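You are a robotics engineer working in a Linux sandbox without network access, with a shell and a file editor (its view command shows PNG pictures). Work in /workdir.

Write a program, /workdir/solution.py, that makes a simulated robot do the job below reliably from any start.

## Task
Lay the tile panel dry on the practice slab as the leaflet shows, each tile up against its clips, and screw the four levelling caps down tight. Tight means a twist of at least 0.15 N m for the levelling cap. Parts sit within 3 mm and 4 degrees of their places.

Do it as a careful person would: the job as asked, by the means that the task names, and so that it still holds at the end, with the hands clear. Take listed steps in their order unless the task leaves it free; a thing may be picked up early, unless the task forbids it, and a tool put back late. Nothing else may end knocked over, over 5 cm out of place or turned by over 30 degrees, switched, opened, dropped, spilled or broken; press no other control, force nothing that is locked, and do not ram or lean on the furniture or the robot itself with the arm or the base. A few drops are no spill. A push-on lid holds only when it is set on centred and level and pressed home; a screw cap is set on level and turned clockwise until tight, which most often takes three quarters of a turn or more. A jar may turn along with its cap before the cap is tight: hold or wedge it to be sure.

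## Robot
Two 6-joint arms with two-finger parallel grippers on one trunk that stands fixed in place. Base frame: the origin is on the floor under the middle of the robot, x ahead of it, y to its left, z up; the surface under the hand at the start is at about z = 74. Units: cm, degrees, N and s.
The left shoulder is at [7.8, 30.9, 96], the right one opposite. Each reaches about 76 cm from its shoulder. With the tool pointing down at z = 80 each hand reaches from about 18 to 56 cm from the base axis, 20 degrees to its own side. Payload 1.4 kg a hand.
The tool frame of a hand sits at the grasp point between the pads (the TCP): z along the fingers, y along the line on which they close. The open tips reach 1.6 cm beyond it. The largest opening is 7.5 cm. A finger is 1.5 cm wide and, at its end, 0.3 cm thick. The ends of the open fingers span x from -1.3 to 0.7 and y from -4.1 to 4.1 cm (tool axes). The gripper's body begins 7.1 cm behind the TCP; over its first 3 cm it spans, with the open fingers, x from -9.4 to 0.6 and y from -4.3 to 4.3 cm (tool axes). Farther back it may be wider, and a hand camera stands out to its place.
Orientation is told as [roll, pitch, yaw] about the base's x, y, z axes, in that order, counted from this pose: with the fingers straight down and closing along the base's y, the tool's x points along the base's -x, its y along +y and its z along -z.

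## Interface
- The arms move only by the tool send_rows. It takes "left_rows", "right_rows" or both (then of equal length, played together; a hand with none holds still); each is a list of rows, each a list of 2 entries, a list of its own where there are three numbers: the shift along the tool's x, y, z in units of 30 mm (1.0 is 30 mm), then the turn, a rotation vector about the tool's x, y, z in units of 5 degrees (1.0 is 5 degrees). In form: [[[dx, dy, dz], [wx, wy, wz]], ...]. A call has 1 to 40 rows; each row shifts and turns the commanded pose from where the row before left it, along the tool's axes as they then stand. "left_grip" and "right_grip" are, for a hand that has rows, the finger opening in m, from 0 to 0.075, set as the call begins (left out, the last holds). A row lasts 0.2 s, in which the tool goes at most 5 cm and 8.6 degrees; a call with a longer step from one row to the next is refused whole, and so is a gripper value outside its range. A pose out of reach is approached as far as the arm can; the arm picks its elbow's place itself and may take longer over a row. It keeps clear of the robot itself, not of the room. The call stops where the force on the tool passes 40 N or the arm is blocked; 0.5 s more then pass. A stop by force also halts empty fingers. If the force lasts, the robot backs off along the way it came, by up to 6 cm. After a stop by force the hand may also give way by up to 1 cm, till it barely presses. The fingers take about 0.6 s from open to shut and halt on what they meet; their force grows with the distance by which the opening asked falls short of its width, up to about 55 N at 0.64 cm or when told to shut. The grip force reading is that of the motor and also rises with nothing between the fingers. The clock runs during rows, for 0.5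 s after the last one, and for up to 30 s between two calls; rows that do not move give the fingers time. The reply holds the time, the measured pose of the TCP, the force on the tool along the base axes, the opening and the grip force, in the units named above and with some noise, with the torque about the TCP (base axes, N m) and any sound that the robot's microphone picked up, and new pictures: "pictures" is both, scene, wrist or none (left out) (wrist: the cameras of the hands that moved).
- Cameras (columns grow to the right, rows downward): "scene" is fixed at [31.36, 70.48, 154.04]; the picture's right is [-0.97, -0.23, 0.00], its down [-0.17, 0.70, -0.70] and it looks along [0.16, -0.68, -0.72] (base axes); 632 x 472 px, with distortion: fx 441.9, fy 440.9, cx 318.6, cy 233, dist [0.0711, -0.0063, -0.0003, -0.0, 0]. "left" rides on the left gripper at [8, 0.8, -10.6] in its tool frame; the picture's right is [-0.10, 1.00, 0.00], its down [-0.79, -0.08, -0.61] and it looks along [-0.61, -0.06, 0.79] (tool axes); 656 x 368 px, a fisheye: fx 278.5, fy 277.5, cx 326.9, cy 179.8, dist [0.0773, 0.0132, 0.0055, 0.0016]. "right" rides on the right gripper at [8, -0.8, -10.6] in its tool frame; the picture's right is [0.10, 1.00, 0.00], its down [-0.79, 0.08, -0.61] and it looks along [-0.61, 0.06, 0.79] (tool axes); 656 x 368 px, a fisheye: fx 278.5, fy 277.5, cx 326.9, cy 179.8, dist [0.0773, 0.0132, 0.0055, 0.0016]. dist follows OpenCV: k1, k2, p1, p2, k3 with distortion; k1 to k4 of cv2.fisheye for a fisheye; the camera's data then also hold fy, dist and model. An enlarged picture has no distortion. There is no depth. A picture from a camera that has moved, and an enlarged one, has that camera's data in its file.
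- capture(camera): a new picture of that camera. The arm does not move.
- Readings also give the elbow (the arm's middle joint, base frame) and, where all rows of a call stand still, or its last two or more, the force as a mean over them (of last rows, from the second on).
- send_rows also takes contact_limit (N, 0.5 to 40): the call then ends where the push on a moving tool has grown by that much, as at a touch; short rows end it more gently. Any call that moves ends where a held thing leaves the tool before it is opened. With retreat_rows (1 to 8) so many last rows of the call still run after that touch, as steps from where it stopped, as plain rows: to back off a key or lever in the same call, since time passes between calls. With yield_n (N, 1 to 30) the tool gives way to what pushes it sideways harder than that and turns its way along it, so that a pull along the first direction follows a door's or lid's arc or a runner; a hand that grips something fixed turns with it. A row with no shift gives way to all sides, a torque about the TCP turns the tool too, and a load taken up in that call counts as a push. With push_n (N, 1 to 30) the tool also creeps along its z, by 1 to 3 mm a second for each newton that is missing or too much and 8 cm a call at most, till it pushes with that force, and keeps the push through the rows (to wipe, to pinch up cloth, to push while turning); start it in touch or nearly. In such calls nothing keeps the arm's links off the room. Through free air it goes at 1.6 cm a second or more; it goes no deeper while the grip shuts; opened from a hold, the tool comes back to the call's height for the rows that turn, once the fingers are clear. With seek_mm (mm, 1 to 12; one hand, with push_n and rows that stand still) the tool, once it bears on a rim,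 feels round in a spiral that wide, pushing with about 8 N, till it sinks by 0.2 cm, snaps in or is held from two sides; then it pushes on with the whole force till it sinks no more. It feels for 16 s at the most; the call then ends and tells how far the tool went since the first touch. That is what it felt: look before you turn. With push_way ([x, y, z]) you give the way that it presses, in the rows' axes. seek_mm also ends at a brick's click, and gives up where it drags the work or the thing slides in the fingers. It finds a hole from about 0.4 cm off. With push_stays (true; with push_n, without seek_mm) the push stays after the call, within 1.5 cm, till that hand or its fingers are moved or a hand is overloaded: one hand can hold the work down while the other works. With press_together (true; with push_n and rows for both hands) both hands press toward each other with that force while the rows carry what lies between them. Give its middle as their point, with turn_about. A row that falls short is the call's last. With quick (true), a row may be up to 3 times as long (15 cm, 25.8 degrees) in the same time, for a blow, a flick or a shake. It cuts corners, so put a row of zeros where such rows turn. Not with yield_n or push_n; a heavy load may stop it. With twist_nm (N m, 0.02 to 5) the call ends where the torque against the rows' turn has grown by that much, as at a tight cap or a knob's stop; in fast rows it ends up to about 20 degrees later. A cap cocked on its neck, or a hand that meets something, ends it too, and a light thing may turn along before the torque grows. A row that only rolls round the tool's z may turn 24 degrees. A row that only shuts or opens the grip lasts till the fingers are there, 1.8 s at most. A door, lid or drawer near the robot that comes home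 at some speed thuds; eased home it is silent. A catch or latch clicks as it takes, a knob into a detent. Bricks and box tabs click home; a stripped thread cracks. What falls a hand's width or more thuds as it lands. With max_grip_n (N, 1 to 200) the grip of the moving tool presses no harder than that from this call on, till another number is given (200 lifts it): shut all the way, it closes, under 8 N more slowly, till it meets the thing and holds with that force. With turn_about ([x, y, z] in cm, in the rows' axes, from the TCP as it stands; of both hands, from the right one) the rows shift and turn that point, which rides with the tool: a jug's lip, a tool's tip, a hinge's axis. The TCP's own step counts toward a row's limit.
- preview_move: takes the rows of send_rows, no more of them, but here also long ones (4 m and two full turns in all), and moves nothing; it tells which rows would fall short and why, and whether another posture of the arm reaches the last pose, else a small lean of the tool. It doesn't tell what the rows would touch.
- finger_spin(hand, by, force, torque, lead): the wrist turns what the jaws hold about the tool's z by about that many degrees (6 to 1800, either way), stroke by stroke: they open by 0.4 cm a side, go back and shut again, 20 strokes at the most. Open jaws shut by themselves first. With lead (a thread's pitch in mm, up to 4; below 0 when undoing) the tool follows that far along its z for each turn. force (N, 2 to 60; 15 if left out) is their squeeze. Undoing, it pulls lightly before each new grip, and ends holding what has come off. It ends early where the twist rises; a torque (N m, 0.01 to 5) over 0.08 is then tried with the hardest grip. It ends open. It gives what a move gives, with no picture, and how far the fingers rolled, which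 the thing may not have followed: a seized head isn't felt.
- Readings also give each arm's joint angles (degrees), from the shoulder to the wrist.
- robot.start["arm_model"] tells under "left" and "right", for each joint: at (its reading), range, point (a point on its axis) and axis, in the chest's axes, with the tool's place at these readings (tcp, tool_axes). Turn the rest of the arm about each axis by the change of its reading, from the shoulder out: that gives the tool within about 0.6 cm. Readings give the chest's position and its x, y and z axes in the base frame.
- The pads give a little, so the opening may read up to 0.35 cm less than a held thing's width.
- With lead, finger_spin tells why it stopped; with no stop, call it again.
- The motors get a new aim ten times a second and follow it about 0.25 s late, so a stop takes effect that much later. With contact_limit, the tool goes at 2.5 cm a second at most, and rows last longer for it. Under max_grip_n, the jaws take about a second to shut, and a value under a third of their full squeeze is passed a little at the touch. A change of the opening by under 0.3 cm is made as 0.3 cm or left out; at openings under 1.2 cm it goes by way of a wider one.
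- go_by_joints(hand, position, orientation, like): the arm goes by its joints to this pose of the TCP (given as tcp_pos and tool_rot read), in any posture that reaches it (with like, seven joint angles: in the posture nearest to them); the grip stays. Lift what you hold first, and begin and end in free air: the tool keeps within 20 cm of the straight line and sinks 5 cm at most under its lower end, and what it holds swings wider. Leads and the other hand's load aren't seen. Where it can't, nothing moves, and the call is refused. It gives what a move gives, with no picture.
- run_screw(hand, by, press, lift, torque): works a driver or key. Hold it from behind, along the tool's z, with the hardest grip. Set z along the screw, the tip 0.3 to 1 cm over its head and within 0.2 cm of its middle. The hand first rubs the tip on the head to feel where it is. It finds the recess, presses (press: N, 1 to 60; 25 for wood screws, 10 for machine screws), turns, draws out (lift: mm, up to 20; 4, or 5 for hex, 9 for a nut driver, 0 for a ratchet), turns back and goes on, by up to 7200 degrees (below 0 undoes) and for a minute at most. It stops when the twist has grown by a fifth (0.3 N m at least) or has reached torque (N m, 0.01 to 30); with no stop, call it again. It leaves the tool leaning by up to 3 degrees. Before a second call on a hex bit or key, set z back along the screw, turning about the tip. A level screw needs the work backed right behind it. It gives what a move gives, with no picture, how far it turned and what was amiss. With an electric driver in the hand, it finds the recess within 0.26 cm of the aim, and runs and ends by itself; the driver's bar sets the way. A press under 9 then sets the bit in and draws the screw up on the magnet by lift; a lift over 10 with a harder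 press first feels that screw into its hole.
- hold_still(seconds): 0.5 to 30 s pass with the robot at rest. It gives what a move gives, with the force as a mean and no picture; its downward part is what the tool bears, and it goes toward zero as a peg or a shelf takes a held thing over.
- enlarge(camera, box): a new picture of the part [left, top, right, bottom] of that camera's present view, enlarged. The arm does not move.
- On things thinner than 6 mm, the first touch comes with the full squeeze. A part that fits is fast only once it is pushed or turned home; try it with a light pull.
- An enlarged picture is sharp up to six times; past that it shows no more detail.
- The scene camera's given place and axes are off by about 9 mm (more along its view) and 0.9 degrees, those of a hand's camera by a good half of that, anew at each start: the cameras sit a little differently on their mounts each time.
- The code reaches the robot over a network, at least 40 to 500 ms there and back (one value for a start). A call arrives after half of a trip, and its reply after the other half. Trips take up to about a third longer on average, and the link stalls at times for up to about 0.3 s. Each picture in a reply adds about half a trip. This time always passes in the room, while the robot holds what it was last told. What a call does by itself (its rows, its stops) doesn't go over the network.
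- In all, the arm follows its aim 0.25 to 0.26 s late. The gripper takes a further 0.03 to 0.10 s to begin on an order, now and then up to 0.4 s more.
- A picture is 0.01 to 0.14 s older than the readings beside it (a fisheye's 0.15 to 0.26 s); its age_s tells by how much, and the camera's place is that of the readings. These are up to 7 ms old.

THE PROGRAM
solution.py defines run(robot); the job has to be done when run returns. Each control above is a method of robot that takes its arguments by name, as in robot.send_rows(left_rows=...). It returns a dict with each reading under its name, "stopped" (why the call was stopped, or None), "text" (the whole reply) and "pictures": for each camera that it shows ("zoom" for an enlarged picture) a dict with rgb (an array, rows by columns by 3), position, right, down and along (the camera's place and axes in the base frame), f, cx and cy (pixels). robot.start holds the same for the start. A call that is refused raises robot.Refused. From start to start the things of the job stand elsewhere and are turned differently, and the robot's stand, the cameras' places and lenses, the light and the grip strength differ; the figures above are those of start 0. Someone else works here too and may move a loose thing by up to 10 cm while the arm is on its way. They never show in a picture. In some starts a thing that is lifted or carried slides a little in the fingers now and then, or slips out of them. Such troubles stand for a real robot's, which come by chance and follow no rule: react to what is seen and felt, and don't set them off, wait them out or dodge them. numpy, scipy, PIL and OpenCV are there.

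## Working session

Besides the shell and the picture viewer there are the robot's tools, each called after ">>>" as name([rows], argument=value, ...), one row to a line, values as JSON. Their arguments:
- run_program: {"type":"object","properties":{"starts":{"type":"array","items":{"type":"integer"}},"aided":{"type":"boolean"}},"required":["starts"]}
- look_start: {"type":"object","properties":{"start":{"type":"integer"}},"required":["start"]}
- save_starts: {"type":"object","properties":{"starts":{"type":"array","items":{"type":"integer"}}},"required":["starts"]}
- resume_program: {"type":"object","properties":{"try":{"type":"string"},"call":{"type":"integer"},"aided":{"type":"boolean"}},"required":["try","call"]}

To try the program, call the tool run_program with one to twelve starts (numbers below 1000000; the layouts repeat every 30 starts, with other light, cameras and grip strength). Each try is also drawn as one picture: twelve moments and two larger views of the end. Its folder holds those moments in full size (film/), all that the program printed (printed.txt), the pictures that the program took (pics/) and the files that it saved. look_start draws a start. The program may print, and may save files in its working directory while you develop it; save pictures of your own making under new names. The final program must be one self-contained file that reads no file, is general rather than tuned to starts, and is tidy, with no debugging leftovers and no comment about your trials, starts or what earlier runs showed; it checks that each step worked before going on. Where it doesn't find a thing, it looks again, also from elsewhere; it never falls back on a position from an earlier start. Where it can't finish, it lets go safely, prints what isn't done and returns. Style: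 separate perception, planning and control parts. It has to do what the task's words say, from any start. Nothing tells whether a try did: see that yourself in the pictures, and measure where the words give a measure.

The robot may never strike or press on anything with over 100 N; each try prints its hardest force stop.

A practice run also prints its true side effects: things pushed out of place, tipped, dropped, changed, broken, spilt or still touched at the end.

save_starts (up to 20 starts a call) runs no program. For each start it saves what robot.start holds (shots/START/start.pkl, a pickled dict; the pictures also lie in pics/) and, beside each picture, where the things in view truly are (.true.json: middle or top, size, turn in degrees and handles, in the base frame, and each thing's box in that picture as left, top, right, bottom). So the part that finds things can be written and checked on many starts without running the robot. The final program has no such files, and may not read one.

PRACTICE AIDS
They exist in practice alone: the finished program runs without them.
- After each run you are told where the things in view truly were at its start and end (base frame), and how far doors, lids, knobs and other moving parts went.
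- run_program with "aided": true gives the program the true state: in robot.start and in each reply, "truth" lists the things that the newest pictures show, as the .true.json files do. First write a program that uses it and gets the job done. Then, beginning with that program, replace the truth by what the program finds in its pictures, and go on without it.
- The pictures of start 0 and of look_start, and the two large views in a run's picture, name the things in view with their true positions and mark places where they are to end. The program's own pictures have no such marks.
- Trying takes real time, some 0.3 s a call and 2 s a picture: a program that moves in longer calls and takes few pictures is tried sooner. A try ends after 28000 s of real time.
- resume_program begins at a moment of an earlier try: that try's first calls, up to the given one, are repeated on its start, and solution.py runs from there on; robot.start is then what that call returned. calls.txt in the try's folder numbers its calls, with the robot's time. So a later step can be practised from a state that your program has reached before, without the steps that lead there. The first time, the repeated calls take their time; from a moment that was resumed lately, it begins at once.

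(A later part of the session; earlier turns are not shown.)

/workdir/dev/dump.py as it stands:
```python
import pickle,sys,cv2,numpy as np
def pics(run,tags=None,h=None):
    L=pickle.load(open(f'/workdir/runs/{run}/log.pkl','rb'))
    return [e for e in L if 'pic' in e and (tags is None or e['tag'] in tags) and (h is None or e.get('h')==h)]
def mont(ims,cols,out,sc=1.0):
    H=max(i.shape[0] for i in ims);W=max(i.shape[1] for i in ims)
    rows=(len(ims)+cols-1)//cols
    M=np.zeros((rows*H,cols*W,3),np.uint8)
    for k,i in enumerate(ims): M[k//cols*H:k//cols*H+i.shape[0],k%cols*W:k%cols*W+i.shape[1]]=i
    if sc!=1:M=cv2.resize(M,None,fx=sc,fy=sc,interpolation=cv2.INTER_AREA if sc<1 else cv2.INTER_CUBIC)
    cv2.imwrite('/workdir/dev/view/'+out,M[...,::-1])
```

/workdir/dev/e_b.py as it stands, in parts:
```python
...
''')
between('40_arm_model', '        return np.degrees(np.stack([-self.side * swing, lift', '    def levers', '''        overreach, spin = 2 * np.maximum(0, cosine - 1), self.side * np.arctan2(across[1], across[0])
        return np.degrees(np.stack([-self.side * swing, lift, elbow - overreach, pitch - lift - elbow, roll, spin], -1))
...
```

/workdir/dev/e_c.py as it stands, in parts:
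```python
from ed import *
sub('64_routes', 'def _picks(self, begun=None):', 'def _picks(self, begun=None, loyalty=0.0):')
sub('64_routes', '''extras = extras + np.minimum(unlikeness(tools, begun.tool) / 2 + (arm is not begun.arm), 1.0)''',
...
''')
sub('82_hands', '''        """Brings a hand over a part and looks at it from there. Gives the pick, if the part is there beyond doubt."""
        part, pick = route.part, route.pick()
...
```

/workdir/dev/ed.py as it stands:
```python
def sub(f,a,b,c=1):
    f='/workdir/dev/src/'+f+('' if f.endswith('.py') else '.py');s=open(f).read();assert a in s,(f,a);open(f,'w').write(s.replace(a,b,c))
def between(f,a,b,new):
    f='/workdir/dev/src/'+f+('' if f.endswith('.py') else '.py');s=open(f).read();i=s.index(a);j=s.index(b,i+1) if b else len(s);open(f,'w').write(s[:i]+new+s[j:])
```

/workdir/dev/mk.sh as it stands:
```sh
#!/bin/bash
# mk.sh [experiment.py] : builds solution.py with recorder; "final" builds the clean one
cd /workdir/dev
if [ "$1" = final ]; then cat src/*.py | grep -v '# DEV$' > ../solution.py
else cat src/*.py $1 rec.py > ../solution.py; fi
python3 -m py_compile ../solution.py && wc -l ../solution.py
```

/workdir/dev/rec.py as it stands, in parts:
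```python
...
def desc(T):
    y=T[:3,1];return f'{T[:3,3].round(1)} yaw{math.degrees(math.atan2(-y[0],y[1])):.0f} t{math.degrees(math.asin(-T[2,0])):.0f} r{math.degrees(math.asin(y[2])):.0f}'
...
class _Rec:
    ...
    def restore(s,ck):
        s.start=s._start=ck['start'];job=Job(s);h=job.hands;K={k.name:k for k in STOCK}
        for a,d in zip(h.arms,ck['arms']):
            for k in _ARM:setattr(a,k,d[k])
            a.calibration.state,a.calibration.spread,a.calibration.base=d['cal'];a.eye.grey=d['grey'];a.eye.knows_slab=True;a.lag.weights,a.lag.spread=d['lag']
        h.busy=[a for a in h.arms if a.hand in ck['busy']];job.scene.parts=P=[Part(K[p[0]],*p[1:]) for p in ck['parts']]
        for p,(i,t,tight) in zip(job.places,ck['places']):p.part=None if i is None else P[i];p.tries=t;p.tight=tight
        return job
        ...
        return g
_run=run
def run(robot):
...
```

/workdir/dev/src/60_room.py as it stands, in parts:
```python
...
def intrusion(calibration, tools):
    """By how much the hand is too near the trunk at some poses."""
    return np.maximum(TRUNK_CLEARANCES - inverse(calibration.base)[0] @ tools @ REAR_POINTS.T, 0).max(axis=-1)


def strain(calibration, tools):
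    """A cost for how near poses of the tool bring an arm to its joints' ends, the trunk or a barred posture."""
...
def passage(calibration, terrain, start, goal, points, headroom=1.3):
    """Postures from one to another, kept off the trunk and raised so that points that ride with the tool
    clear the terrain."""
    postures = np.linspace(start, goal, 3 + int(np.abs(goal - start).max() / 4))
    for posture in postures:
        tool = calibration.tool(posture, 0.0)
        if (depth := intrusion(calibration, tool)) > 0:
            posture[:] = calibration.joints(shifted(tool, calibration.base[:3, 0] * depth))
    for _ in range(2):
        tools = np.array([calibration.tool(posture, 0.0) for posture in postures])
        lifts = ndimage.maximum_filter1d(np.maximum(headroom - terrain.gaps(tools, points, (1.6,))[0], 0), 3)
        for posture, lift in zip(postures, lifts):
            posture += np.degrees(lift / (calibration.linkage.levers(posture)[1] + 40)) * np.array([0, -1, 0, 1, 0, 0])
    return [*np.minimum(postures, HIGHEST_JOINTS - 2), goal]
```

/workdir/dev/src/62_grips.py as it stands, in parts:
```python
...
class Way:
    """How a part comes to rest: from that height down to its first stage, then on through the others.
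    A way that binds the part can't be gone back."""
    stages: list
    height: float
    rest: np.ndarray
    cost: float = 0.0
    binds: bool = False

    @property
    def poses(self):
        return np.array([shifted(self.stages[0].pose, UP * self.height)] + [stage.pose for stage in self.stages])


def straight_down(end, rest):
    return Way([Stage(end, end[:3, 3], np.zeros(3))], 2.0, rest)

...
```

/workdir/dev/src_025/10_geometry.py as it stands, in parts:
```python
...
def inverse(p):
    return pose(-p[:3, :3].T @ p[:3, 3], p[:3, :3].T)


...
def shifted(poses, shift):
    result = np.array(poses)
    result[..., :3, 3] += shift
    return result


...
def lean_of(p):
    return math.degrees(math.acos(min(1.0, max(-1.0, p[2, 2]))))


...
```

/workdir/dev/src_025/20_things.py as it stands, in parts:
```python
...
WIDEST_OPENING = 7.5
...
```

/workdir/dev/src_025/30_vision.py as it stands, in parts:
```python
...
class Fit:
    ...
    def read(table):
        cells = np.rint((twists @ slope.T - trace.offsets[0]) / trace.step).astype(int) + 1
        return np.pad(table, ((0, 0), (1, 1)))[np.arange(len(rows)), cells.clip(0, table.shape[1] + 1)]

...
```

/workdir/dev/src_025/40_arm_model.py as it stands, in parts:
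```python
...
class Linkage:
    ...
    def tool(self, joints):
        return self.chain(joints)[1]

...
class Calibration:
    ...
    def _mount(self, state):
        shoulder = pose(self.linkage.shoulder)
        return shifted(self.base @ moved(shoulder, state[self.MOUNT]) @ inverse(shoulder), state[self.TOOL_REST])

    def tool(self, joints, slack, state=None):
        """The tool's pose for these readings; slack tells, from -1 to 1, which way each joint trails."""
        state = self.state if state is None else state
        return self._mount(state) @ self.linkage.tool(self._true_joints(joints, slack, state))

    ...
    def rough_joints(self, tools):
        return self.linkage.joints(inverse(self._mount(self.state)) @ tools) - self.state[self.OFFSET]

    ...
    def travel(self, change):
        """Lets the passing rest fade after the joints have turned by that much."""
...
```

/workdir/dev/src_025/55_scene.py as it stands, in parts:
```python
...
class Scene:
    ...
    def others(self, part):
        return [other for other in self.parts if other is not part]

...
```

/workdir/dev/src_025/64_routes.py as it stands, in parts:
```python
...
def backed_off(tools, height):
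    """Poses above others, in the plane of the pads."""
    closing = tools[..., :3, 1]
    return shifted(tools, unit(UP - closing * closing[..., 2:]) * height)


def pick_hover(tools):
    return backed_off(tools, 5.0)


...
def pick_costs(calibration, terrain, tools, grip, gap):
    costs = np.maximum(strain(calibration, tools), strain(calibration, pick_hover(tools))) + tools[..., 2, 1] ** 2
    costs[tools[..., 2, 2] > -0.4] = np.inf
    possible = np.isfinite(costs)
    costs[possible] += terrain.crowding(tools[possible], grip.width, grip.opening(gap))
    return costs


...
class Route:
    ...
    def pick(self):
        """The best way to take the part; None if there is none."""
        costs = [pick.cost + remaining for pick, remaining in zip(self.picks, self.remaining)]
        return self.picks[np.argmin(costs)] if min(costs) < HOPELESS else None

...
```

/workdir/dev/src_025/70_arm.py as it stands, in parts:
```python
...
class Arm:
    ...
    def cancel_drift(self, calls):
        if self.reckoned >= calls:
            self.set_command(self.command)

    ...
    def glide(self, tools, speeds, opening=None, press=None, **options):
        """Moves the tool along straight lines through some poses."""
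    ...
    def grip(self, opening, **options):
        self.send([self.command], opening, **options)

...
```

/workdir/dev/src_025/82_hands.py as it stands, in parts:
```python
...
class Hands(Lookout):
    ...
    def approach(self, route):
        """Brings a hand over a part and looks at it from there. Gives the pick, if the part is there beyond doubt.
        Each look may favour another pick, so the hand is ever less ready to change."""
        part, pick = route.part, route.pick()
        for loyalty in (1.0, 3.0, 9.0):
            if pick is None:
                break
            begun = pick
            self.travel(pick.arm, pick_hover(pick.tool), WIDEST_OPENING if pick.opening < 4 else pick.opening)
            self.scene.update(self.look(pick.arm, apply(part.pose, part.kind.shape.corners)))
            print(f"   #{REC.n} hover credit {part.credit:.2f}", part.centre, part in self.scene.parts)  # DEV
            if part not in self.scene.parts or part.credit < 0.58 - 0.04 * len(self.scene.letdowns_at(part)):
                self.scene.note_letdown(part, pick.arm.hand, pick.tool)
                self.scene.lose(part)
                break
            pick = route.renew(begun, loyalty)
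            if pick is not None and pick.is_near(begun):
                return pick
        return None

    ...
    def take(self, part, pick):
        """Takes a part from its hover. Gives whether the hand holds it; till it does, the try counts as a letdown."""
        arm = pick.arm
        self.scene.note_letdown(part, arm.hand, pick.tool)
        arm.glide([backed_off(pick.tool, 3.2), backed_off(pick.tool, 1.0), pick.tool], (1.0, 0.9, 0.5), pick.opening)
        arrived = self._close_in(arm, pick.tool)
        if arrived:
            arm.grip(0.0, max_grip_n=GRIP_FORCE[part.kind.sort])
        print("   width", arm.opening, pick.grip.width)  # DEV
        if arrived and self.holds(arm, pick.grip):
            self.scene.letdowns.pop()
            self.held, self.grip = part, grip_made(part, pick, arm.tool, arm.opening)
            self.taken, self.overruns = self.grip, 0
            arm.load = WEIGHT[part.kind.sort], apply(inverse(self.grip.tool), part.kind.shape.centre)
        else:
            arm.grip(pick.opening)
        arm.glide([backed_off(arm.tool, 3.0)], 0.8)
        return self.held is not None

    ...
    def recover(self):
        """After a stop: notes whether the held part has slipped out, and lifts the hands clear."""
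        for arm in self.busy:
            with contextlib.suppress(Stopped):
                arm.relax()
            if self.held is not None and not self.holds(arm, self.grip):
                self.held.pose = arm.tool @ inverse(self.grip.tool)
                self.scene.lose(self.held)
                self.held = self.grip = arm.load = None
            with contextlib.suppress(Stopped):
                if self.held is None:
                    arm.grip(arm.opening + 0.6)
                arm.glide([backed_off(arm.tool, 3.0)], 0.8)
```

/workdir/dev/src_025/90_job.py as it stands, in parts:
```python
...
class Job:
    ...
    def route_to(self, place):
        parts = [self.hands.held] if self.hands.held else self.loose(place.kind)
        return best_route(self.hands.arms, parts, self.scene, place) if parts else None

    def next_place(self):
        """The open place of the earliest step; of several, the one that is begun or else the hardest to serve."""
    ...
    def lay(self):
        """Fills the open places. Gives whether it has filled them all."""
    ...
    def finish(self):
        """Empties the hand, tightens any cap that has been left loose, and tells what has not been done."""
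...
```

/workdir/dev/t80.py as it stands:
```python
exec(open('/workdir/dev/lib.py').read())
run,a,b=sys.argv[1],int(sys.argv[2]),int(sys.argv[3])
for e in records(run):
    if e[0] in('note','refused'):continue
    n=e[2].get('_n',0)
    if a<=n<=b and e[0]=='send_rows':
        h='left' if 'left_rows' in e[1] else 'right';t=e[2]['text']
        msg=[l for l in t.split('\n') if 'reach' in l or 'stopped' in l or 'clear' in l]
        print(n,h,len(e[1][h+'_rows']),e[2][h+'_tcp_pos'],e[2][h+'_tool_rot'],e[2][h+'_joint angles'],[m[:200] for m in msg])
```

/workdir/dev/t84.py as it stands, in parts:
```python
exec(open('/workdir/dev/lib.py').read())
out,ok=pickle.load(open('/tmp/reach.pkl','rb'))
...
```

```bash
cd /workdir/dev; cat > exp/e12.py <<'E'
import pickle
RUN,CALL='025_start251',441
def ck_at(run,n):
    with open(f'/workdir/runs/{run}/rec.pkl','rb') as f:
        while True:
            e=pickle.load(f)
            if e[0]=='note' and e[1].get('tag')=='ck' and e[1]['n']==n:return e[1]
def run(robot):
    job=REC.restore(ck_at(RUN,CALL));hands=job.hands
    for a in hands.arms:a.cancel_drift(0)
    job.steps=job.steps[:-1]
    job.lay();job.finish()
E
cat > t85.py <<'E'
exec(open('/workdir/dev/lib.py').read())
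exec(open('/workdir/dev/exp/e12.py').read().split('def run')[0])
src=open('/workdir/dev/rec.py').read();exec(src[:src.index('_run=run')])
class F(_Rec):
    def __init__(s):s.Refused=Exception;s.n=0
    def note(s,**k):pass
REC=F()
ck=ck_at(sys.argv[1],int(sys.argv[2]));job=REC.restore(ck)
place=job.next_place();r=job.route_to(place);print(place.name,r.part.centre,lean_of(r.part.pose),r.breadth)
for p,rem in sorted(zip(r.picks,r.remaining),key=lambda x:x[0].cost+x[1])[:14]:
    c=p.arm.calibration
    print(p.arm.hand,desc(p.tool),'open',p.opening,'cost %.1f rem %.1f grip %.1f'%(p.cost,rem,p.grip.cost),'intr',intrusion(c,np.array([p.tool,pick_hover(p.tool)])),c.rough_joints(p.tool).round(0),'z',(inverse(r.part.pose)@p.tool)[2,3].round(2),p.grip.tool[2,3].round(2))
E
python3 t85.py 025_start251 441; python3 t85.py 020_start131 469
```

```text
the green tile in the near row at y = -10 [-18.69  20.44  -0.99] 20.278078842638976 2
left [-19.2  20.9   0.3] yaw-92 t35 r20 open 6.3 cost 9.7 rem 0.6 grip 0.4 intr [2.49 4.22] [  -8.    4.  168.   -5.   48. -104.] z 1.92 1.72
left [-19.3  18.    0.3] yaw-92 t42 r20 open 6.3 cost 9.9 rem 0.5 grip 1.5 intr [2.14 3.87] [  -5.   10.  169.  -12.   41. -101.] z 1.85 1.65
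left [-19.1  22.2   0.4] yaw88 t-14 r-20 open 6.3 cost 8.0 rem 2.5 grip 0.4 intr [2.02 3.75] [-19.   9. 167. -10.  68.  68.] z 1.97 1.77
left [-19.1  23.7   0.4] yaw88 t-14 r-20 open 6.3 cost 8.0 rem 2.5 grip 0.8 intr [1.94 3.67] [-24.  10. 165.  -7.  67.  63.] z 1.97 1.77
left [-19.2  20.7   0.4] yaw88 t-14 r-20 open 6.3 cost 8.3 rem 2.5 grip 0.3 intr [2.11 3.84] [-14.   9. 168. -13.  69.  73.] z 1.97 1.77
left [-19.2  19.5   0.3] yaw-92 t42 r20 open 6.3 cost 9.3 rem 1.5 grip 1.1 intr [2.05 3.78] [ -11.   10.  166.   -4.   40. -109.] z 1.85 1.65
left [-19.1  22.4   0.3] yaw-92 t35 r20 open 6.3 cost 9.9 rem 0.8 grip 0.6 intr [2.41 4.14] [ -14.    5.  166.    1.   47. -111.] z 1.92 1.72
left [-19.2  19.5   0.3] yaw-92 t35 r20 open 6.3 cost 10.4 rem 0.6 grip 0.6 intr [2.58 4.31] [ -2.   3. 170. -11.  49. -96.] z 1.92 1.72
left [-19.3  19.2   0.4] yaw88 t-14 r-20 open 6.3 cost 8.9 rem 2.2 grip 0.4 intr [2.2  3.93] [ -8.   8. 170. -16.  71.  79.] z 1.97 1.77
left [-19.3  17.7   0.4] yaw88 t-14 r-20 open 6.3 cost 9.7 rem 1.7 grip 0.8 intr [2.29 4.02] [ -2.   8. 171. -18.  72.  85.] z 1.97 1.77
left [-19.1  22.4   0.4] yaw-92 t28 r20 open 6.3 cost 10.9 rem 0.5 grip 0.2 intr [2.83 4.56] [ -5.  -1. 170.  -6.  57. -99.] z 1.96 1.76
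left [-19.1  23.9   0.4] yaw-92 t28 r20 open 6.3 cost 10.9 rem 1.4 grip 0.7 intr [2.74 4.47] [ -11.   -0.  168.   -1.   55. -106.] z 1.96 1.76
left [-19.   23.5   0.3] yaw88 t0 r-20 open 6.3 cost 11.0 rem 1.6 grip 0.6 intr [2.74 4.47] [ -9.  -1. 171. -11.  85.  79.] z 1.86 1.66
left [-19.3  17.5   0.3] yaw88 t0 r-20 open 6.3 cost 12.4 rem 0.5 grip 0.6 intr [3.1  4.83] [ 15.  -0. 170. -10.  93. 102.] z 1.86 1.66
the green tile in the near row at y = -10 [-18.7   20.53  -0.91] 20.017598199003526 1
left [-19.2  21.    0.4] yaw-93 t35 r20 open 6.3 cost 5.5 rem 0.6 grip 0.4 intr [1.21 2.92] [  -8.    3.  168.   -4.   48. -104.] z 1.92 1.72
left [-19.2  19.5   0.4] yaw-93 t35 r20 open 6.3 cost 6.0 rem 0.6 grip 0.6 intr [1.3 3. ] [ -2.   3. 170. -10.  50. -96.] z 1.92 1.72
left [-19.1  22.5   0.4] yaw-93 t35 r20 open 6.3 cost 5.9 rem 0.9 grip 0.6 intr [1.13 2.84] [ -14.    5.  166.    2.   48. -111.] z 1.92 1.72
left [-19.1  22.4   0.5] yaw-93 t27 r20 open 6.3 cost 6.3 rem 0.5 grip 0.2 intr [1.54 3.25] [ -5.  -2. 170.  -5.  57. -99.] z 1.96 1.76
left [-19.3  18.1   0.3] yaw-93 t42 r20 open 6.3 cost 6.1 rem 0.8 grip 1.5 intr [0.86 2.56] [  -5.    9.  168.  -11.   41. -101.] z 1.85 1.65
left [-19.2  20.9   0.5] yaw-93 t27 r20 open 6.3 cost 6.5 rem 0.5 grip 0.1 intr [1.63 3.34] [  1.  -2. 171.  -9.  59. -92.] z 1.96 1.76
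left [-19.2  19.6   0.3] yaw-93 t42 r20 open 6.3 cost 5.6 rem 1.5 grip 1.1 intr [0.77 2.48] [ -10.   10.  166.   -3.   40. -109.] z 1.85 1.65
left [-19.3  19.2   0.5] yaw87 t-13 r-20 open 6.3 cost 5.0 rem 2.2 grip 0.4 intr [0.92 2.63] [ -8.   7. 169. -14.  71.  79.] z 1.97 1.77
left [-19.2  19.    0.4] yaw87 t1 r-20 open 6.3 cost 6.8 rem 0.5 grip 0.1 intr [1.71 3.42] [  9.  -1. 171. -10.  91.  96.] z 1.86 1.66
left [-19.3  17.7   0.4] yaw87 t-13 r-20 open 6.3 cost 5.7 rem 1.7 grip 0.8 intr [1.01 2.71] [ -2.   7. 170. -17.  73.  85.] z 1.97 1.77
left [-19.1  22.2   0.5] yaw87 t-13 r-20 open 6.3 cost 4.4 rem 3.2 grip 0.4 intr [0.75 2.46] [-19.   8. 167.  -9.  68.  68.] z 1.97 1.77
left [-19.1  23.7   0.5] yaw87 t-13 r-20 open 6.3 cost 4.5 rem 3.2 grip 0.8 intr [0.67 2.38] [-24.   9. 165.  -6.  67.  63.] z 1.97 1.77
left [-19.2  20.7   0.5] yaw87 t-13 r-20 open 6.3 cost 4.5 rem 3.2 grip 0.3 intr [0.84 2.55] [-13.   8. 168. -12.  70.  73.] z 1.97 1.77
left [-19.1  23.9   0.5] yaw-93 t27 r20 open 6.3 cost 6.4 rem 1.4 grip 0.7 intr [1.46 3.17] [ -11.   -1.  168.   -0.   56. -106.] z 1.96 1.76
```

```bash
cd /workdir/dev; PYTHONPATH=. python3 - <<'E'
from ed import *
sub('40_arm_model','''    def tool(self, joints, slack, state=None):
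        """The tool's pose for these readings;''','''    @property
    def mount(self):
        """The pose of the robot's base, as this arm has it."""
        return self._mount(self.state)

    def tool(self, joints, slack, state=None):
        """The tool's pose for these readings;''')
sub('40_arm_model','inverse(self._mount(self.state)) @ tools','inverse(self.mount) @ tools')
sub('60_room','inverse(calibration.base)[0] @ tools','inverse(calibration.mount)[0] @ tools')
sub('60_room','calibration.base[:3, 0] * depth','calibration.mount[:3, 0] * depth')
E
python3 t85.py 025_start251 441 | head -8; python3 t85.py 020_start131 469 | head -8; ./mk.sh exp/e12.py
```

```text
the green tile in the near row at y = -10 [-18.69  20.44  -0.99] 20.278078842638976 2
left [-19.2  20.9   0.3] yaw-92 t35 r20 open 6.3 cost 9.8 rem 0.6 grip 0.4 intr [2.61 4.25] [  -8.    4.  168.   -5.   48. -104.] z 1.92 1.72
left [-19.1  22.2   0.4] yaw88 t-14 r-20 open 6.3 cost 8.1 rem 2.5 grip 0.4 intr [2.16 3.79] [-19.   9. 167. -10.  68.  68.] z 1.97 1.77
left [-19.3  18.    0.3] yaw-92 t42 r20 open 6.3 cost 10.1 rem 0.5 grip 1.5 intr [2.28 3.91] [  -5.   10.  169.  -12.   41. -101.] z 1.85 1.65
left [-19.1  23.7   0.4] yaw88 t-14 r-20 open 6.3 cost 8.1 rem 2.5 grip 0.8 intr [2.07 3.7 ] [-24.  10. 165.  -7.  67.  63.] z 1.97 1.77
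left [-19.1  22.4   0.3] yaw-92 t35 r20 open 6.3 cost 10.0 rem 0.8 grip 0.6 intr [2.52 4.16] [ -14.    5.  166.    1.   47. -111.] z 1.92 1.72
left [-19.2  20.7   0.4] yaw88 t-14 r-20 open 6.3 cost 8.4 rem 2.5 grip 0.3 intr [2.25 3.88] [-14.   9. 168. -13.  69.  73.] z 1.97 1.77
left [-19.2  19.5   0.3] yaw-92 t42 r20 open 6.3 cost 9.4 rem 1.5 grip 1.1 intr [2.19 3.82] [ -11.   10.  166.   -4.   40. -109.] z 1.85 1.65
the green tile in the near row at y = -10 [-18.7   20.53  -0.91] 20.017598199003526 2
left [-19.1  21.    0.2] yaw-93 t35 r20 open 5.5 cost 9.3 rem 0.6 grip 0.4 intr [2.45 4.06] [  -8.    4.  168.   -5.   48. -104.] z 1.72 1.72
left [-19.3  18.1   0.3] yaw-93 t42 r20 open 6.3 cost 9.6 rem 0.8 grip 1.5 intr [2.18 3.8 ] [  -5.    9.  168.  -11.   41. -101.] z 1.85 1.65
left [-19.   22.5   0.3] yaw-93 t35 r20 open 5.5 cost 9.6 rem 0.9 grip 0.6 intr [2.37 3.98] [ -14.    5.  166.    1.   48. -111.] z 1.72 1.72
left [-19.2  19.6   0.3] yaw-93 t42 r20 open 6.3 cost 9.0 rem 1.5 grip 1.1 intr [2.1  3.71] [ -10.   10.  166.   -3.   40. -109.] z 1.85 1.65
left [-19.2  19.5   0.2] yaw-93 t35 r20 open 5.5 cost 9.9 rem 0.6 grip 0.6 intr [2.53 4.15] [ -2.   4. 170. -11.  50. -96.] z 1.72 1.72
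left [-19.2  19.2   0.3] yaw87 t-13 r-20 open 5.5 cost 8.5 rem 2.2 grip 0.4 intr [2.18 3.79] [ -8.   8. 169. -15.  71.  79.] z 1.77 1.77
left [-19.1  22.4   0.3] yaw-93 t27 r20 open 5.5 cost 10.4 rem 0.5 grip 0.2 intr [2.77 4.38] [ -5.  -1. 170.  -6.  57. -99.] z 1.76 1.76
3011 ../solution.py
```

>>> resume_program(try="025_start251", call=441)

```text
start 251: the program ran to its end; ended at 909 s after 83 calls; force stops 0; side effects: none; picture: runs/026_start251/film.png
truly, at the start (base frame, cm): black brick tile middle [32.3, -27.7, 75.7], turned -6.0 degrees; white brick tile middle [34.3, 36.0, 75.7], turned 0.0 degrees; white brick tile middle [47.0, 44.0, 75.7], turned 2.0 degrees; white brick tile middle [30.0, -38.8, 75.7], turned -104.0 degrees; green brick tile middle [34.3, 44.0, 75.7], turned 0.0 degrees; green brick tile middle [26.4, 24.6, 75.3], turned -92.0 degrees; white brick tile middle [47.0, 28.0, 75.7], turned -2.0 degrees; green brick tile middle [47.0, 36.0, 75.7], turned 0.0 degrees; green brick tile middle [32.9, -19.8, 75.7], turned -2.0 degrees; levelling clip middle [43.1, -19.8, 76.8], turned -4.0 degrees; levelling clip middle [41.4, -24.7, 76.8], turned -93.0 degrees; levelling clip middle [42.3, -31.4, 76.8], turned -4.0 degrees; levelling clip middle [40.0, -39.7, 76.8], turned -149.0 degrees; edge trim middle [49.5, -29.0, 75.9], turned -4.0 degrees; edge trim middle [54.9, -29.4, 75.9], turned -4.0 degrees; levelling cap middle [57.0, 45.0, 76.9], turned -90.0 degrees
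truly, at the end (base frame, cm): black brick tile middle [45.0, 4.0, 76.7], turned 90.0 degrees; white brick tile middle [45.0, 14.4, 76.7], turned -89.0 degrees; white brick tile middle [45.1, -6.3, 76.7], turned -90.0 degrees; white brick tile middle [30.0, -38.8, 75.7], turned -104.0 degrees; green brick tile middle [50.3, 14.3, 76.7], turned -90.0 degrees; green brick tile middle [26.4, 24.6, 75.3], turned -92.0 degrees; white brick tile middle [50.4, 4.0, 76.7], turned -90.0 degrees; green brick tile middle [39.8, 14.3, 76.7], turned -90.0 degrees; green brick tile middle [50.3, -6.3, 76.7], turned 90.0 degrees; levelling clip middle [42.3, -1.2, 77.5], turned 90.0 degrees; levelling clip middle [47.7, 9.2, 77.5], turned -90.0 degrees; levelling clip middle [42.4, 9.1, 77.5], turned 90.0 degrees; levelling clip middle [47.7, -1.1, 77.5], turned -90.0 degrees; edge trim middle [45.1, 20.0, 76.5], turned -90.0 degrees; edge trim middle [45.1, -11.9, 76.5], turned -90.0 degrees; levelling cap middle [57.0, 45.0, 76.9], turned -90.0 degrees
e; the green tile in the near row at y = -10 is not in place; the cap at x = 3, y = 5 is not in place; the cap at x = 3, y = -5 is not in place; the cap at x = -3, y = 5 is not in place; the cap at x = -3, y = -5 is not in place.
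END #83 t 909 real 507 cpu 10
```

```bash
cd /workdir/dev; cut -c1-200 /workdir/runs/026_start251/log.txt | grep -v "^--" | head -50; python3 t80.py 026_start251 0 100 | grep -v " 1 \[" | cut -c1-290
```

```text
#4 STOPPED in serve: out of reach
#9 STOPPED in serve: out of reach
#14 STOPPED in serve: out of reach
#19 STOPPED in serve: out of reach
#24 STOPPED in serve: out of reach
#29 STOPPED in serve: out of reach
#34 STOPPED in serve: out of reach
#39 STOPPED in serve: out of reach
#44 STOPPED in serve: out of reach
#49 STOPPED in serve: out of reach
#54 STOPPED in serve: out of reach
#59 STOPPED in serve: out of reach
#64 STOPPED in serve: out of reach
#69 STOPPED in serve: out of reach
#74 STOPPED in serve: out of reach
#79 STOPPED in serve: out of reach
Not done: the white tile in the near row at y = 0 is not in place; the green tile in the near row at y = -10 is not in place; the cap at x = 3, y = 5 is not in place; the cap at x = 3, y = -5 is not i
END #83 t 909 real 507 cpu 10
3 left 14 [25.15, 24.99, 81.75] [26.6, -35.8, -108.7] [-9.3, -16.7, 0.0, 164.9, 20.2, 47.8, -104.7] ["left hand out of reach, approached as far as the arm can: row 13 (row 13: the arm would meet the robot's body; short by 0.7 cm and 0.0 degrees)"]
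7 left 7 [24.21, 25.04, 84.52] [26.5, -35.7, -108.7] [-10.0, -26.9, 0.0, 162.0, 33.9, 47.7, -105.8] []
8 left 34 [25.58, 26.52, 82.44] [-7.3, -38.3, -51.6] [-10.5, -11.8, 0.0, 156.5, 22.6, 52.9, -60.3] ["left hand out of reach, approached as far as the arm can: row 12 (row 12: the arm would meet the robot's body; short by 0.4 cm and 7.0 degrees)"]
12 left 7 [26.0, 26.76, 85.56] [-6.8, -38.5, -51.7] [-10.9, -17.2, 0.0, 151.4, 32.8, 52.9, -60.6] []
13 left 25 [24.79, 21.7, 81.7] [-22.1, 14.3, 80.1] [-3.0, -15.9, 0.0, 168.0, 8.4, 72.2, 83.0] ["left hand out of reach, approached as far as the arm can: row 24 (row 24: the arm would meet the robot's body; short by 0.6 cm and 0.0 degrees)"]
17 left 7 [23.86, 21.73, 84.67] [-22.8, 14.2, 79.8] [-3.4, -28.8, 0.0, 165.5, 23.3, 71.9, 82.5] []
18 left 11 [24.96, 21.06, 81.6] [-20.3, 1.2, 86.2] [15.9, -21.1, 0.0, 166.0, 14.9, 93.1, 101.8] ["left hand out of reach, approached as far as the arm can: row 10 (row 10: the arm would meet the robot's body; short by 0.8 cm and 0.0 degrees)"]
22 left 7 [24.0, 21.07, 84.57] [-20.7, 1.2, 86.2] [17.1, -32.2, 0.0, 162.8, 28.9, 93.5, 102.8] []
23 left 36 [25.33, 25.42, 81.35] [19.8, -1.3, -93.7] [31.5, -15.0, 0.0, 162.3, 14.5, 98.0, -63.2] ["left hand out of reach, approached as far as the arm can: row 35 (row 35: the arm would meet the robot's body; short by 0.7 cm and 0.0 degrees)"]
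27 left 7 [24.29, 25.47, 84.21] [19.7, -1.6, -93.5] [33.2, -24.8, 0.0, 159.4, 27.3, 98.3, -61.3] []
28 left 17 [24.71, 23.57, 81.62] [29.9, -42.7, -113.8] [-12.0, -10.3, 0.0, 164.4, 20.4, 39.7, -111.3] ["left hand out of reach, approached as far as the arm can: row 17 (row 17: the arm would meet the robot's body; short by 0.3 cm and 0.0 degrees)"]
32 left 7 [23.79, 23.65, 84.42] [30.1, -42.5, -113.9] [-13.0, -21.4, 0.0, 162.2, 34.5, 39.8, -112.7] []
33 left 20 [24.61, 26.88, 81.15] [19.3, 12.6, -88.3] [39.6, -3.5, 0.0, 157.8, 18.7, 111.9, -52.2] ["left hand out of reach, approached as far as the arm can: row 19 (row 19: the arm would meet the robot's body; short by 0.4 cm and 0.0 degrees)"]
37 left 7 [23.52, 26.92, 83.98] [19.4, 12.5, -88.1] [41.8, -12.7, 0.0, 156.0, 30.6, 112.2, -49.6] []
38 left 34 [25.17, 27.49, 81.7] [-20.9, 0.6, 86.8] [-10.1, -22.7, 0.0, 166.5, 15.9, 84.7, 77.8] ["left hand out of reach, approached as far as the arm can: row 33 (row 33: the arm would meet the robot's body; short by 0.5 cm and 0.0 degrees)"]
42 left 7 [24.26, 27.57, 84.51] [-21.1, 0.5, 86.9] [-11.0, -33.1, 0.0, 163.2, 29.4, 84.5, 77.0] []
43 left 11 [24.77, 27.76, 81.66] [-21.7, 14.3, 81.5] [-25.7, -9.5, 0.0, 162.9, 15.5, 66.6, 60.9] ["left hand out of reach, approached as far as the arm can: row 10 (row 10: the arm would meet the robot's body; short by 0.3 cm and 0.0 degrees)"]
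47 left 7 [23.84, 27.82, 84.5] [-21.8, 13.9, 81.2] [-27.2, -19.9, 0.0, 160.5, 28.8, 66.6, 59.0] []
48 left 34 [25.39, 25.66, 81.59] [20.6, -10.8, -97.0] [20.6, -22.6, 0.0, 165.3, 14.6, 85.0, -73.4] ["left hand out of reach, approached as far as the arm can: row 33 (row 33: the arm would meet the robot's body; short by 0.7 cm and 0.0 degrees)"]
52 left 7 [24.44, 25.71, 84.42] [20.7, -11.0, -97.0] [21.7, -32.7, 0.0, 161.9, 27.9, 85.2, -72.3] []
53 left 13 [25.0, 23.37, 81.8] [26.8, -35.8, -109.4] [-2.8, -19.5, 0.0, 166.8, 15.7, 49.2, -97.0] ["left hand out of reach, approached as far as the arm can: row 12 (row 12: the arm would meet the robot's body; short by 0.5 cm and 0.0 degrees)"]
57 left 7 [24.04, 23.46, 84.6] [26.9, -35.5, -109.6] [-3.3, -30.4, 0.0, 163.8, 30.1, 49.2, -97.9] []
58 left 36 [24.91, 25.34, 81.51] [-20.5, -17.5, 93.7] [22.8, -19.6, 0.0, 162.5, 25.2, 114.1, 110.8] ["left hand out of reach, approached as far as the arm can: row 35 (row 35: the arm would meet the robot's body; short by 0.6 cm and 0.0 degrees)"]
62 left 7 [23.99, 25.39, 84.38] [-20.7, -17.1, 94.1] [24.0, -28.9, 0.0, 159.3, 37.9, 114.1, 112.4] []
63 left 35 [24.39, 22.44, 81.1] [18.7, 13.0, -88.4] [49.5, 4.6, 0.0, 149.6, 23.6, 112.6, -41.5] ["left hand out of reach, approached as far as the arm can: row 34 (row 34: the arm would meet the robot's body; short by 0.6 cm and 0.0 degrees)"]
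67 left 7 [23.27, 22.49, 83.88] [18.7, 12.9, -88.2] [51.8, -3.0, 0.0, 148.2, 33.6, 112.5, -38.8] []
68 left 34 [24.97, 25.47, 81.65] [-20.3, -8.2, 90.0] [10.2, -24.8, 0.0, 165.7, 20.1, 101.1, 96.8] ["left hand out of reach, approached as far as the arm can: row 33 (row 33: the arm would meet the robot's body; short by 0.7 cm and 0.0 degrees)"]
72 left 7 [24.08, 25.59, 84.59] [-20.8, -8.4, 90.0] [10.9, -35.2, 0.0, 162.3, 33.7, 101.6, 97.3] []
73 left 12 [24.85, 24.71, 81.76] [-21.9, 14.5, 81.2] [-14.8, -13.6, 0.0, 166.0, 12.1, 68.8, 72.2] ["left hand out of reach, approached as far as the arm can: row 11 (row 11: the arm would meet the robot's body; short by 0.5 cm and 0.0 degrees)"]
77 left 7 [23.94, 24.78, 84.61] [-22.2, 14.1, 81.1] [-15.8, -25.2, 0.0, 163.5, 26.4, 68.7, 70.9] []
78 left 33 [27.1, 26.78, 81.5] [-22.4, -28.2, -20.2] [-10.9, -1.5, 0.0, 150.9, 18.4, 56.5, -33.1] ["left hand out of reach, approached as far as the arm can: row 19 (row 19: the arm would meet the robot's body; short by 0.5 cm and 5.0 degrees)"]
82 left 7 [27.67, 27.71, 84.39] [-21.8, -28.3, -20.7] [-12.9, -5.7, 0.0, 145.8, 28.7, 56.4, -35.7] []
83 left 10 [27.98, 42.01, 95.86] [-0.1, 0.3, 0.2] [-24.5, 4.4, 0.0, 105.0, 70.9, 90.0, -24.3] []
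```

```bash
cd /workdir/dev; grep -n "pick_hover\|backed_off" src/*.py; PYTHONPATH=. python3 - <<'E'
from ed import *
sub('64_routes','''def pick_hover(tools):
    return backed_off(tools, 5.0)
''','''def over_pick(calibration, tools, height=5.0):
    """Poses on the way down to others. Where those are close to the trunk, the way comes from farther out."""
    above = backed_off(tools, height)
    excess = intrusion(calibration, above) - intrusion(calibration, tools) * (1 - height / 8)
    return shifted(above, np.maximum(excess, 0)[..., None] * calibration.mount[:3, 0])
''')
sub('64_routes','''    costs = np.maximum(strain(calibration, tools), strain(calibration, pick_hover(tools))) + tools[..., 2, 1] ** 2
''','''    costs = np.maximum(strain(calibration, tools), strain(calibration, over_pick(calibration, tools)))
    costs += tools[..., 2, 1] ** 2
''')
sub('82_hands','''            self.travel(pick.arm, pick_hover(pick.tool), WIDEST_OPENING if pick.opening < 4 else pick.opening)
''','''            hover = over_pick(pick.arm.calibration, pick.tool)
            self.travel(pick.arm, hover, WIDEST_OPENING if pick.opening < 4 else pick.opening)
''')
sub('82_hands','''        arm.glide([backed_off(pick.tool, 3.2), backed_off(pick.tool, 1.0), pick.tool], (1.0, 0.9, 0.5), pick.opening)
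''','''        way = [over_pick(arm.calibration, pick.tool, 3.2), backed_off(pick.tool, 1.0), pick.tool]
        arm.glide(way, (1.0, 0.9, 0.5), pick.opening)
''')
sub('82_hands','''            arm.grip(pick.opening)
        arm.glide([backed_off(arm.tool, 3.0)], 0.8)
''','''            arm.grip(pick.opening)
        arm.glide([over_pick(arm.calibration, arm.tool, 3.0)], 0.8)
''')
sub('82_hands','''                    arm.grip(arm.opening + 0.6)
                arm.glide([backed_off(arm.tool, 3.0)], 0.8)
''','''                    arm.grip(arm.opening + 0.6)
                arm.glide([over_pick(arm.calibration, arm.tool, 3.0)], 0.8)
''')
E
grep -n -A6 "^def shifted" src/10_geometry.py; sed -i 's/pick_hover(p.tool)/over_pick(c,p.tool)/' t85.py; python3 t85.py 025_start251 441 | head -8; python3 t85.py 020_start131 469 | head -8; ./mk.sh exp/e12.py
```

```text
src/64_routes.py:10:def backed_off(tools, height):
src/64_routes.py:16:def pick_hover(tools):
src/64_routes.py:17:    return backed_off(tools, 5.0)
src/64_routes.py:26:    costs = np.maximum(strain(calibration, tools), strain(calibration, pick_hover(tools))) + tools[..., 2, 1] ** 2
src/82_hands.py:28:            self.travel(pick.arm, pick_hover(pick.tool), WIDEST_OPENING if pick.opening < 4 else pick.opening)
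src/82_hands.py:57:        arm.glide([backed_off(pick.tool, 3.2), backed_off(pick.tool, 1.0), pick.tool], (1.0, 0.9, 0.5), pick.opening)
src/82_hands.py:69:        arm.glide([backed_off(arm.tool, 3.0)], 0.8)
src/82_hands.py:190:        arm.glide([backed_off(arm.tool, 1.5), backed_off(arm.tool, 5.0)], (0.5, 1.2))
src/82_hands.py:223:        self.travel(stroke.arm, backed_off(stroke.at(angle, height), 3.0), stroke.opening)
src/82_hands.py:294:                arm.glide([backed_off(arm.tool, 3.0)], 0.8)
64:def shifted(poses, shift):
65-    result = np.array(poses)
66-    result[..., :3, 3] += shift
67-    return result
68-
69-
70-def turned_about(p, vector, centre):
the green tile in the near row at y = -10 [-18.69  20.44  -0.99] 20.278078842638976 1
left [-19.2  20.9   0.3] yaw-92 t35 r20 open 6.3 cost 5.0 rem 0.6 grip 0.4 intr [2.61 0.98] [  -8.    4.  168.   -5.   48. -104.] z 1.92 1.72
left [-19.1  22.4   0.3] yaw-92 t35 r20 open 6.3 cost 5.0 rem 0.8 grip 0.6 intr [2.52 0.95] [ -14.    5.  166.    1.   47. -111.] z 1.92 1.72
left [-19.2  19.5   0.3] yaw-92 t35 r20 open 6.3 cost 5.5 rem 0.6 grip 0.6 intr [2.7  1.01] [ -2.   3. 170. -11.  49. -96.] z 1.92 1.72
left [-19.3  18.    0.3] yaw-92 t42 r20 open 6.3 cost 5.7 rem 0.5 grip 1.5 intr [2.28 0.85] [  -5.   10.  169.  -12.   41. -101.] z 1.85 1.65
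left [-19.1  22.4   0.4] yaw-92 t28 r20 open 6.3 cost 5.8 rem 0.5 grip 0.2 intr [2.93 1.1 ] [ -5.  -1. 170.  -6.  57. -99.] z 1.96 1.76
left [-19.1  22.2   0.4] yaw88 t-14 r-20 open 6.3 cost 3.8 rem 2.5 grip 0.4 intr [2.16 0.81] [-19.   9. 167. -10.  68.  68.] z 1.97 1.77
left [-19.2  19.5   0.3] yaw-92 t42 r20 open 6.3 cost 4.9 rem 1.5 grip 1.1 intr [2.19 0.82] [ -11.   10.  166.   -4.   40. -109.] z 1.85 1.65
the green tile in the near row at y = -10 [-18.7   20.53  -0.91] 20.017598199003526 1
left [-19.2  21.    0.4] yaw-93 t35 r20 open 6.3 cost 4.7 rem 0.6 grip 0.4 intr [2.51 0.94] [  -8.    3.  168.   -4.   48. -104.] z 1.92 1.72
left [-19.1  22.5   0.4] yaw-93 t35 r20 open 6.3 cost 4.7 rem 0.9 grip 0.6 intr [2.43 0.91] [ -14.    5.  166.    2.   48. -111.] z 1.92 1.72
left [-19.2  19.5   0.4] yaw-93 t35 r20 open 6.3 cost 5.2 rem 0.6 grip 0.6 intr [2.6  0.97] [ -2.   3. 170. -10.  50. -96.] z 1.92 1.72
left [-19.1  22.4   0.5] yaw-93 t27 r20 open 6.3 cost 5.5 rem 0.5 grip 0.2 intr [2.83 1.06] [ -5.  -2. 170.  -5.  57. -99.] z 1.96 1.76
left [-19.2  19.6   0.3] yaw-93 t42 r20 open 6.3 cost 4.6 rem 1.5 grip 1.1 intr [2.1  0.79] [ -10.   10.  166.   -3.   40. -109.] z 1.85 1.65
left [-19.3  18.1   0.3] yaw-93 t42 r20 open 6.3 cost 5.3 rem 0.8 grip 1.5 intr [2.18 0.82] [  -5.    9.  168.  -11.   41. -101.] z 1.85 1.65
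left [-19.2  20.9   0.5] yaw-93 t27 r20 open 6.3 cost 5.7 rem 0.5 grip 0.1 intr [2.92 1.09] [  1.  -2. 171.  -9.  59. -92.] z 1.96 1.76
3017 ../solution.py
```

>>> resume_program(try="025_start251", call=441)

```text
start 251: the program ran to its end; ended at 895 s after 95 calls; force stops 0; side effects: none; picture: runs/027_start251/film.png
truly, at the start (base frame, cm): black brick tile middle [32.3, -27.7, 75.7], turned -6.0 degrees; white brick tile middle [34.3, 36.0, 75.7], turned 0.0 degrees; white brick tile middle [47.0, 44.0, 75.7], turned 2.0 degrees; white brick tile middle [30.0, -38.8, 75.7], turned -104.0 degrees; green brick tile middle [34.3, 44.0, 75.7], turned 0.0 degrees; green brick tile middle [26.4, 24.6, 75.3], turned -92.0 degrees; white brick tile middle [47.0, 28.0, 75.7], turned -2.0 degrees; green brick tile middle [47.0, 36.0, 75.7], turned 0.0 degrees; green brick tile middle [32.9, -19.8, 75.7], turned -2.0 degrees; levelling clip middle [43.1, -19.8, 76.8], turned -4.0 degrees; levelling clip middle [41.4, -24.7, 76.8], turned -93.0 degrees; levelling clip middle [42.3, -31.4, 76.8], turned -4.0 degrees; levelling clip middle [40.0, -39.7, 76.8], turned -149.0 degrees; edge trim middle [49.5, -29.0, 75.9], turned -4.0 degrees; edge trim middle [54.9, -29.4, 75.9], turned -4.0 degrees; levelling cap middle [57.0, 45.0, 76.9], turned -90.0 degrees
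truly, at the end (base frame, cm): black brick tile middle [45.0, 4.0, 76.7], turned 90.0 degrees; white brick tile middle [45.0, 14.4, 76.7], turned -89.0 degrees; white brick tile middle [45.1, -6.3, 76.7], turned -90.0 degrees; white brick tile middle [39.7, 3.9, 76.7], turned 90.0 degrees; green brick tile middle [50.3, 14.3, 76.7], turned -90.0 degrees; green brick tile middle [39.7, -6.4, 76.7], turned 90.0 degrees; white brick tile middle [50.4, 4.0, 76.7], turned -90.0 degrees; green brick tile middle [39.8, 14.3, 76.7], turned -90.0 degrees; green brick tile middle [50.3, -6.3, 76.7], turned 90.0 degrees; levelling clip middle [42.4, -1.2, 77.5], turned 90.0 degrees; levelling clip middle [47.7, 9.2, 77.5], turned -90.0 degrees; levelling clip middle [42.4, 9.1, 77.5], turned 90.0 degrees; levelling clip middle [47.7, -1.1, 77.5], turned -90.0 degrees; edge trim middle [45.1, 20.0, 76.5], turned -90.0 degrees; edge trim middle [45.1, -12.0, 76.5], turned -90.0 degrees; levelling cap middle [57.0, 45.0, 76.9], turned -90.0 degrees
Not done: the cap at x = 3, y = 5 is not in place; the cap at x = 3, y = -5 is not in place; the cap at x = -3, y = 5 is not in place; the cap at x = -3, y = -5 is not in place.
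END #91 t 895 real 126 cpu 6
```

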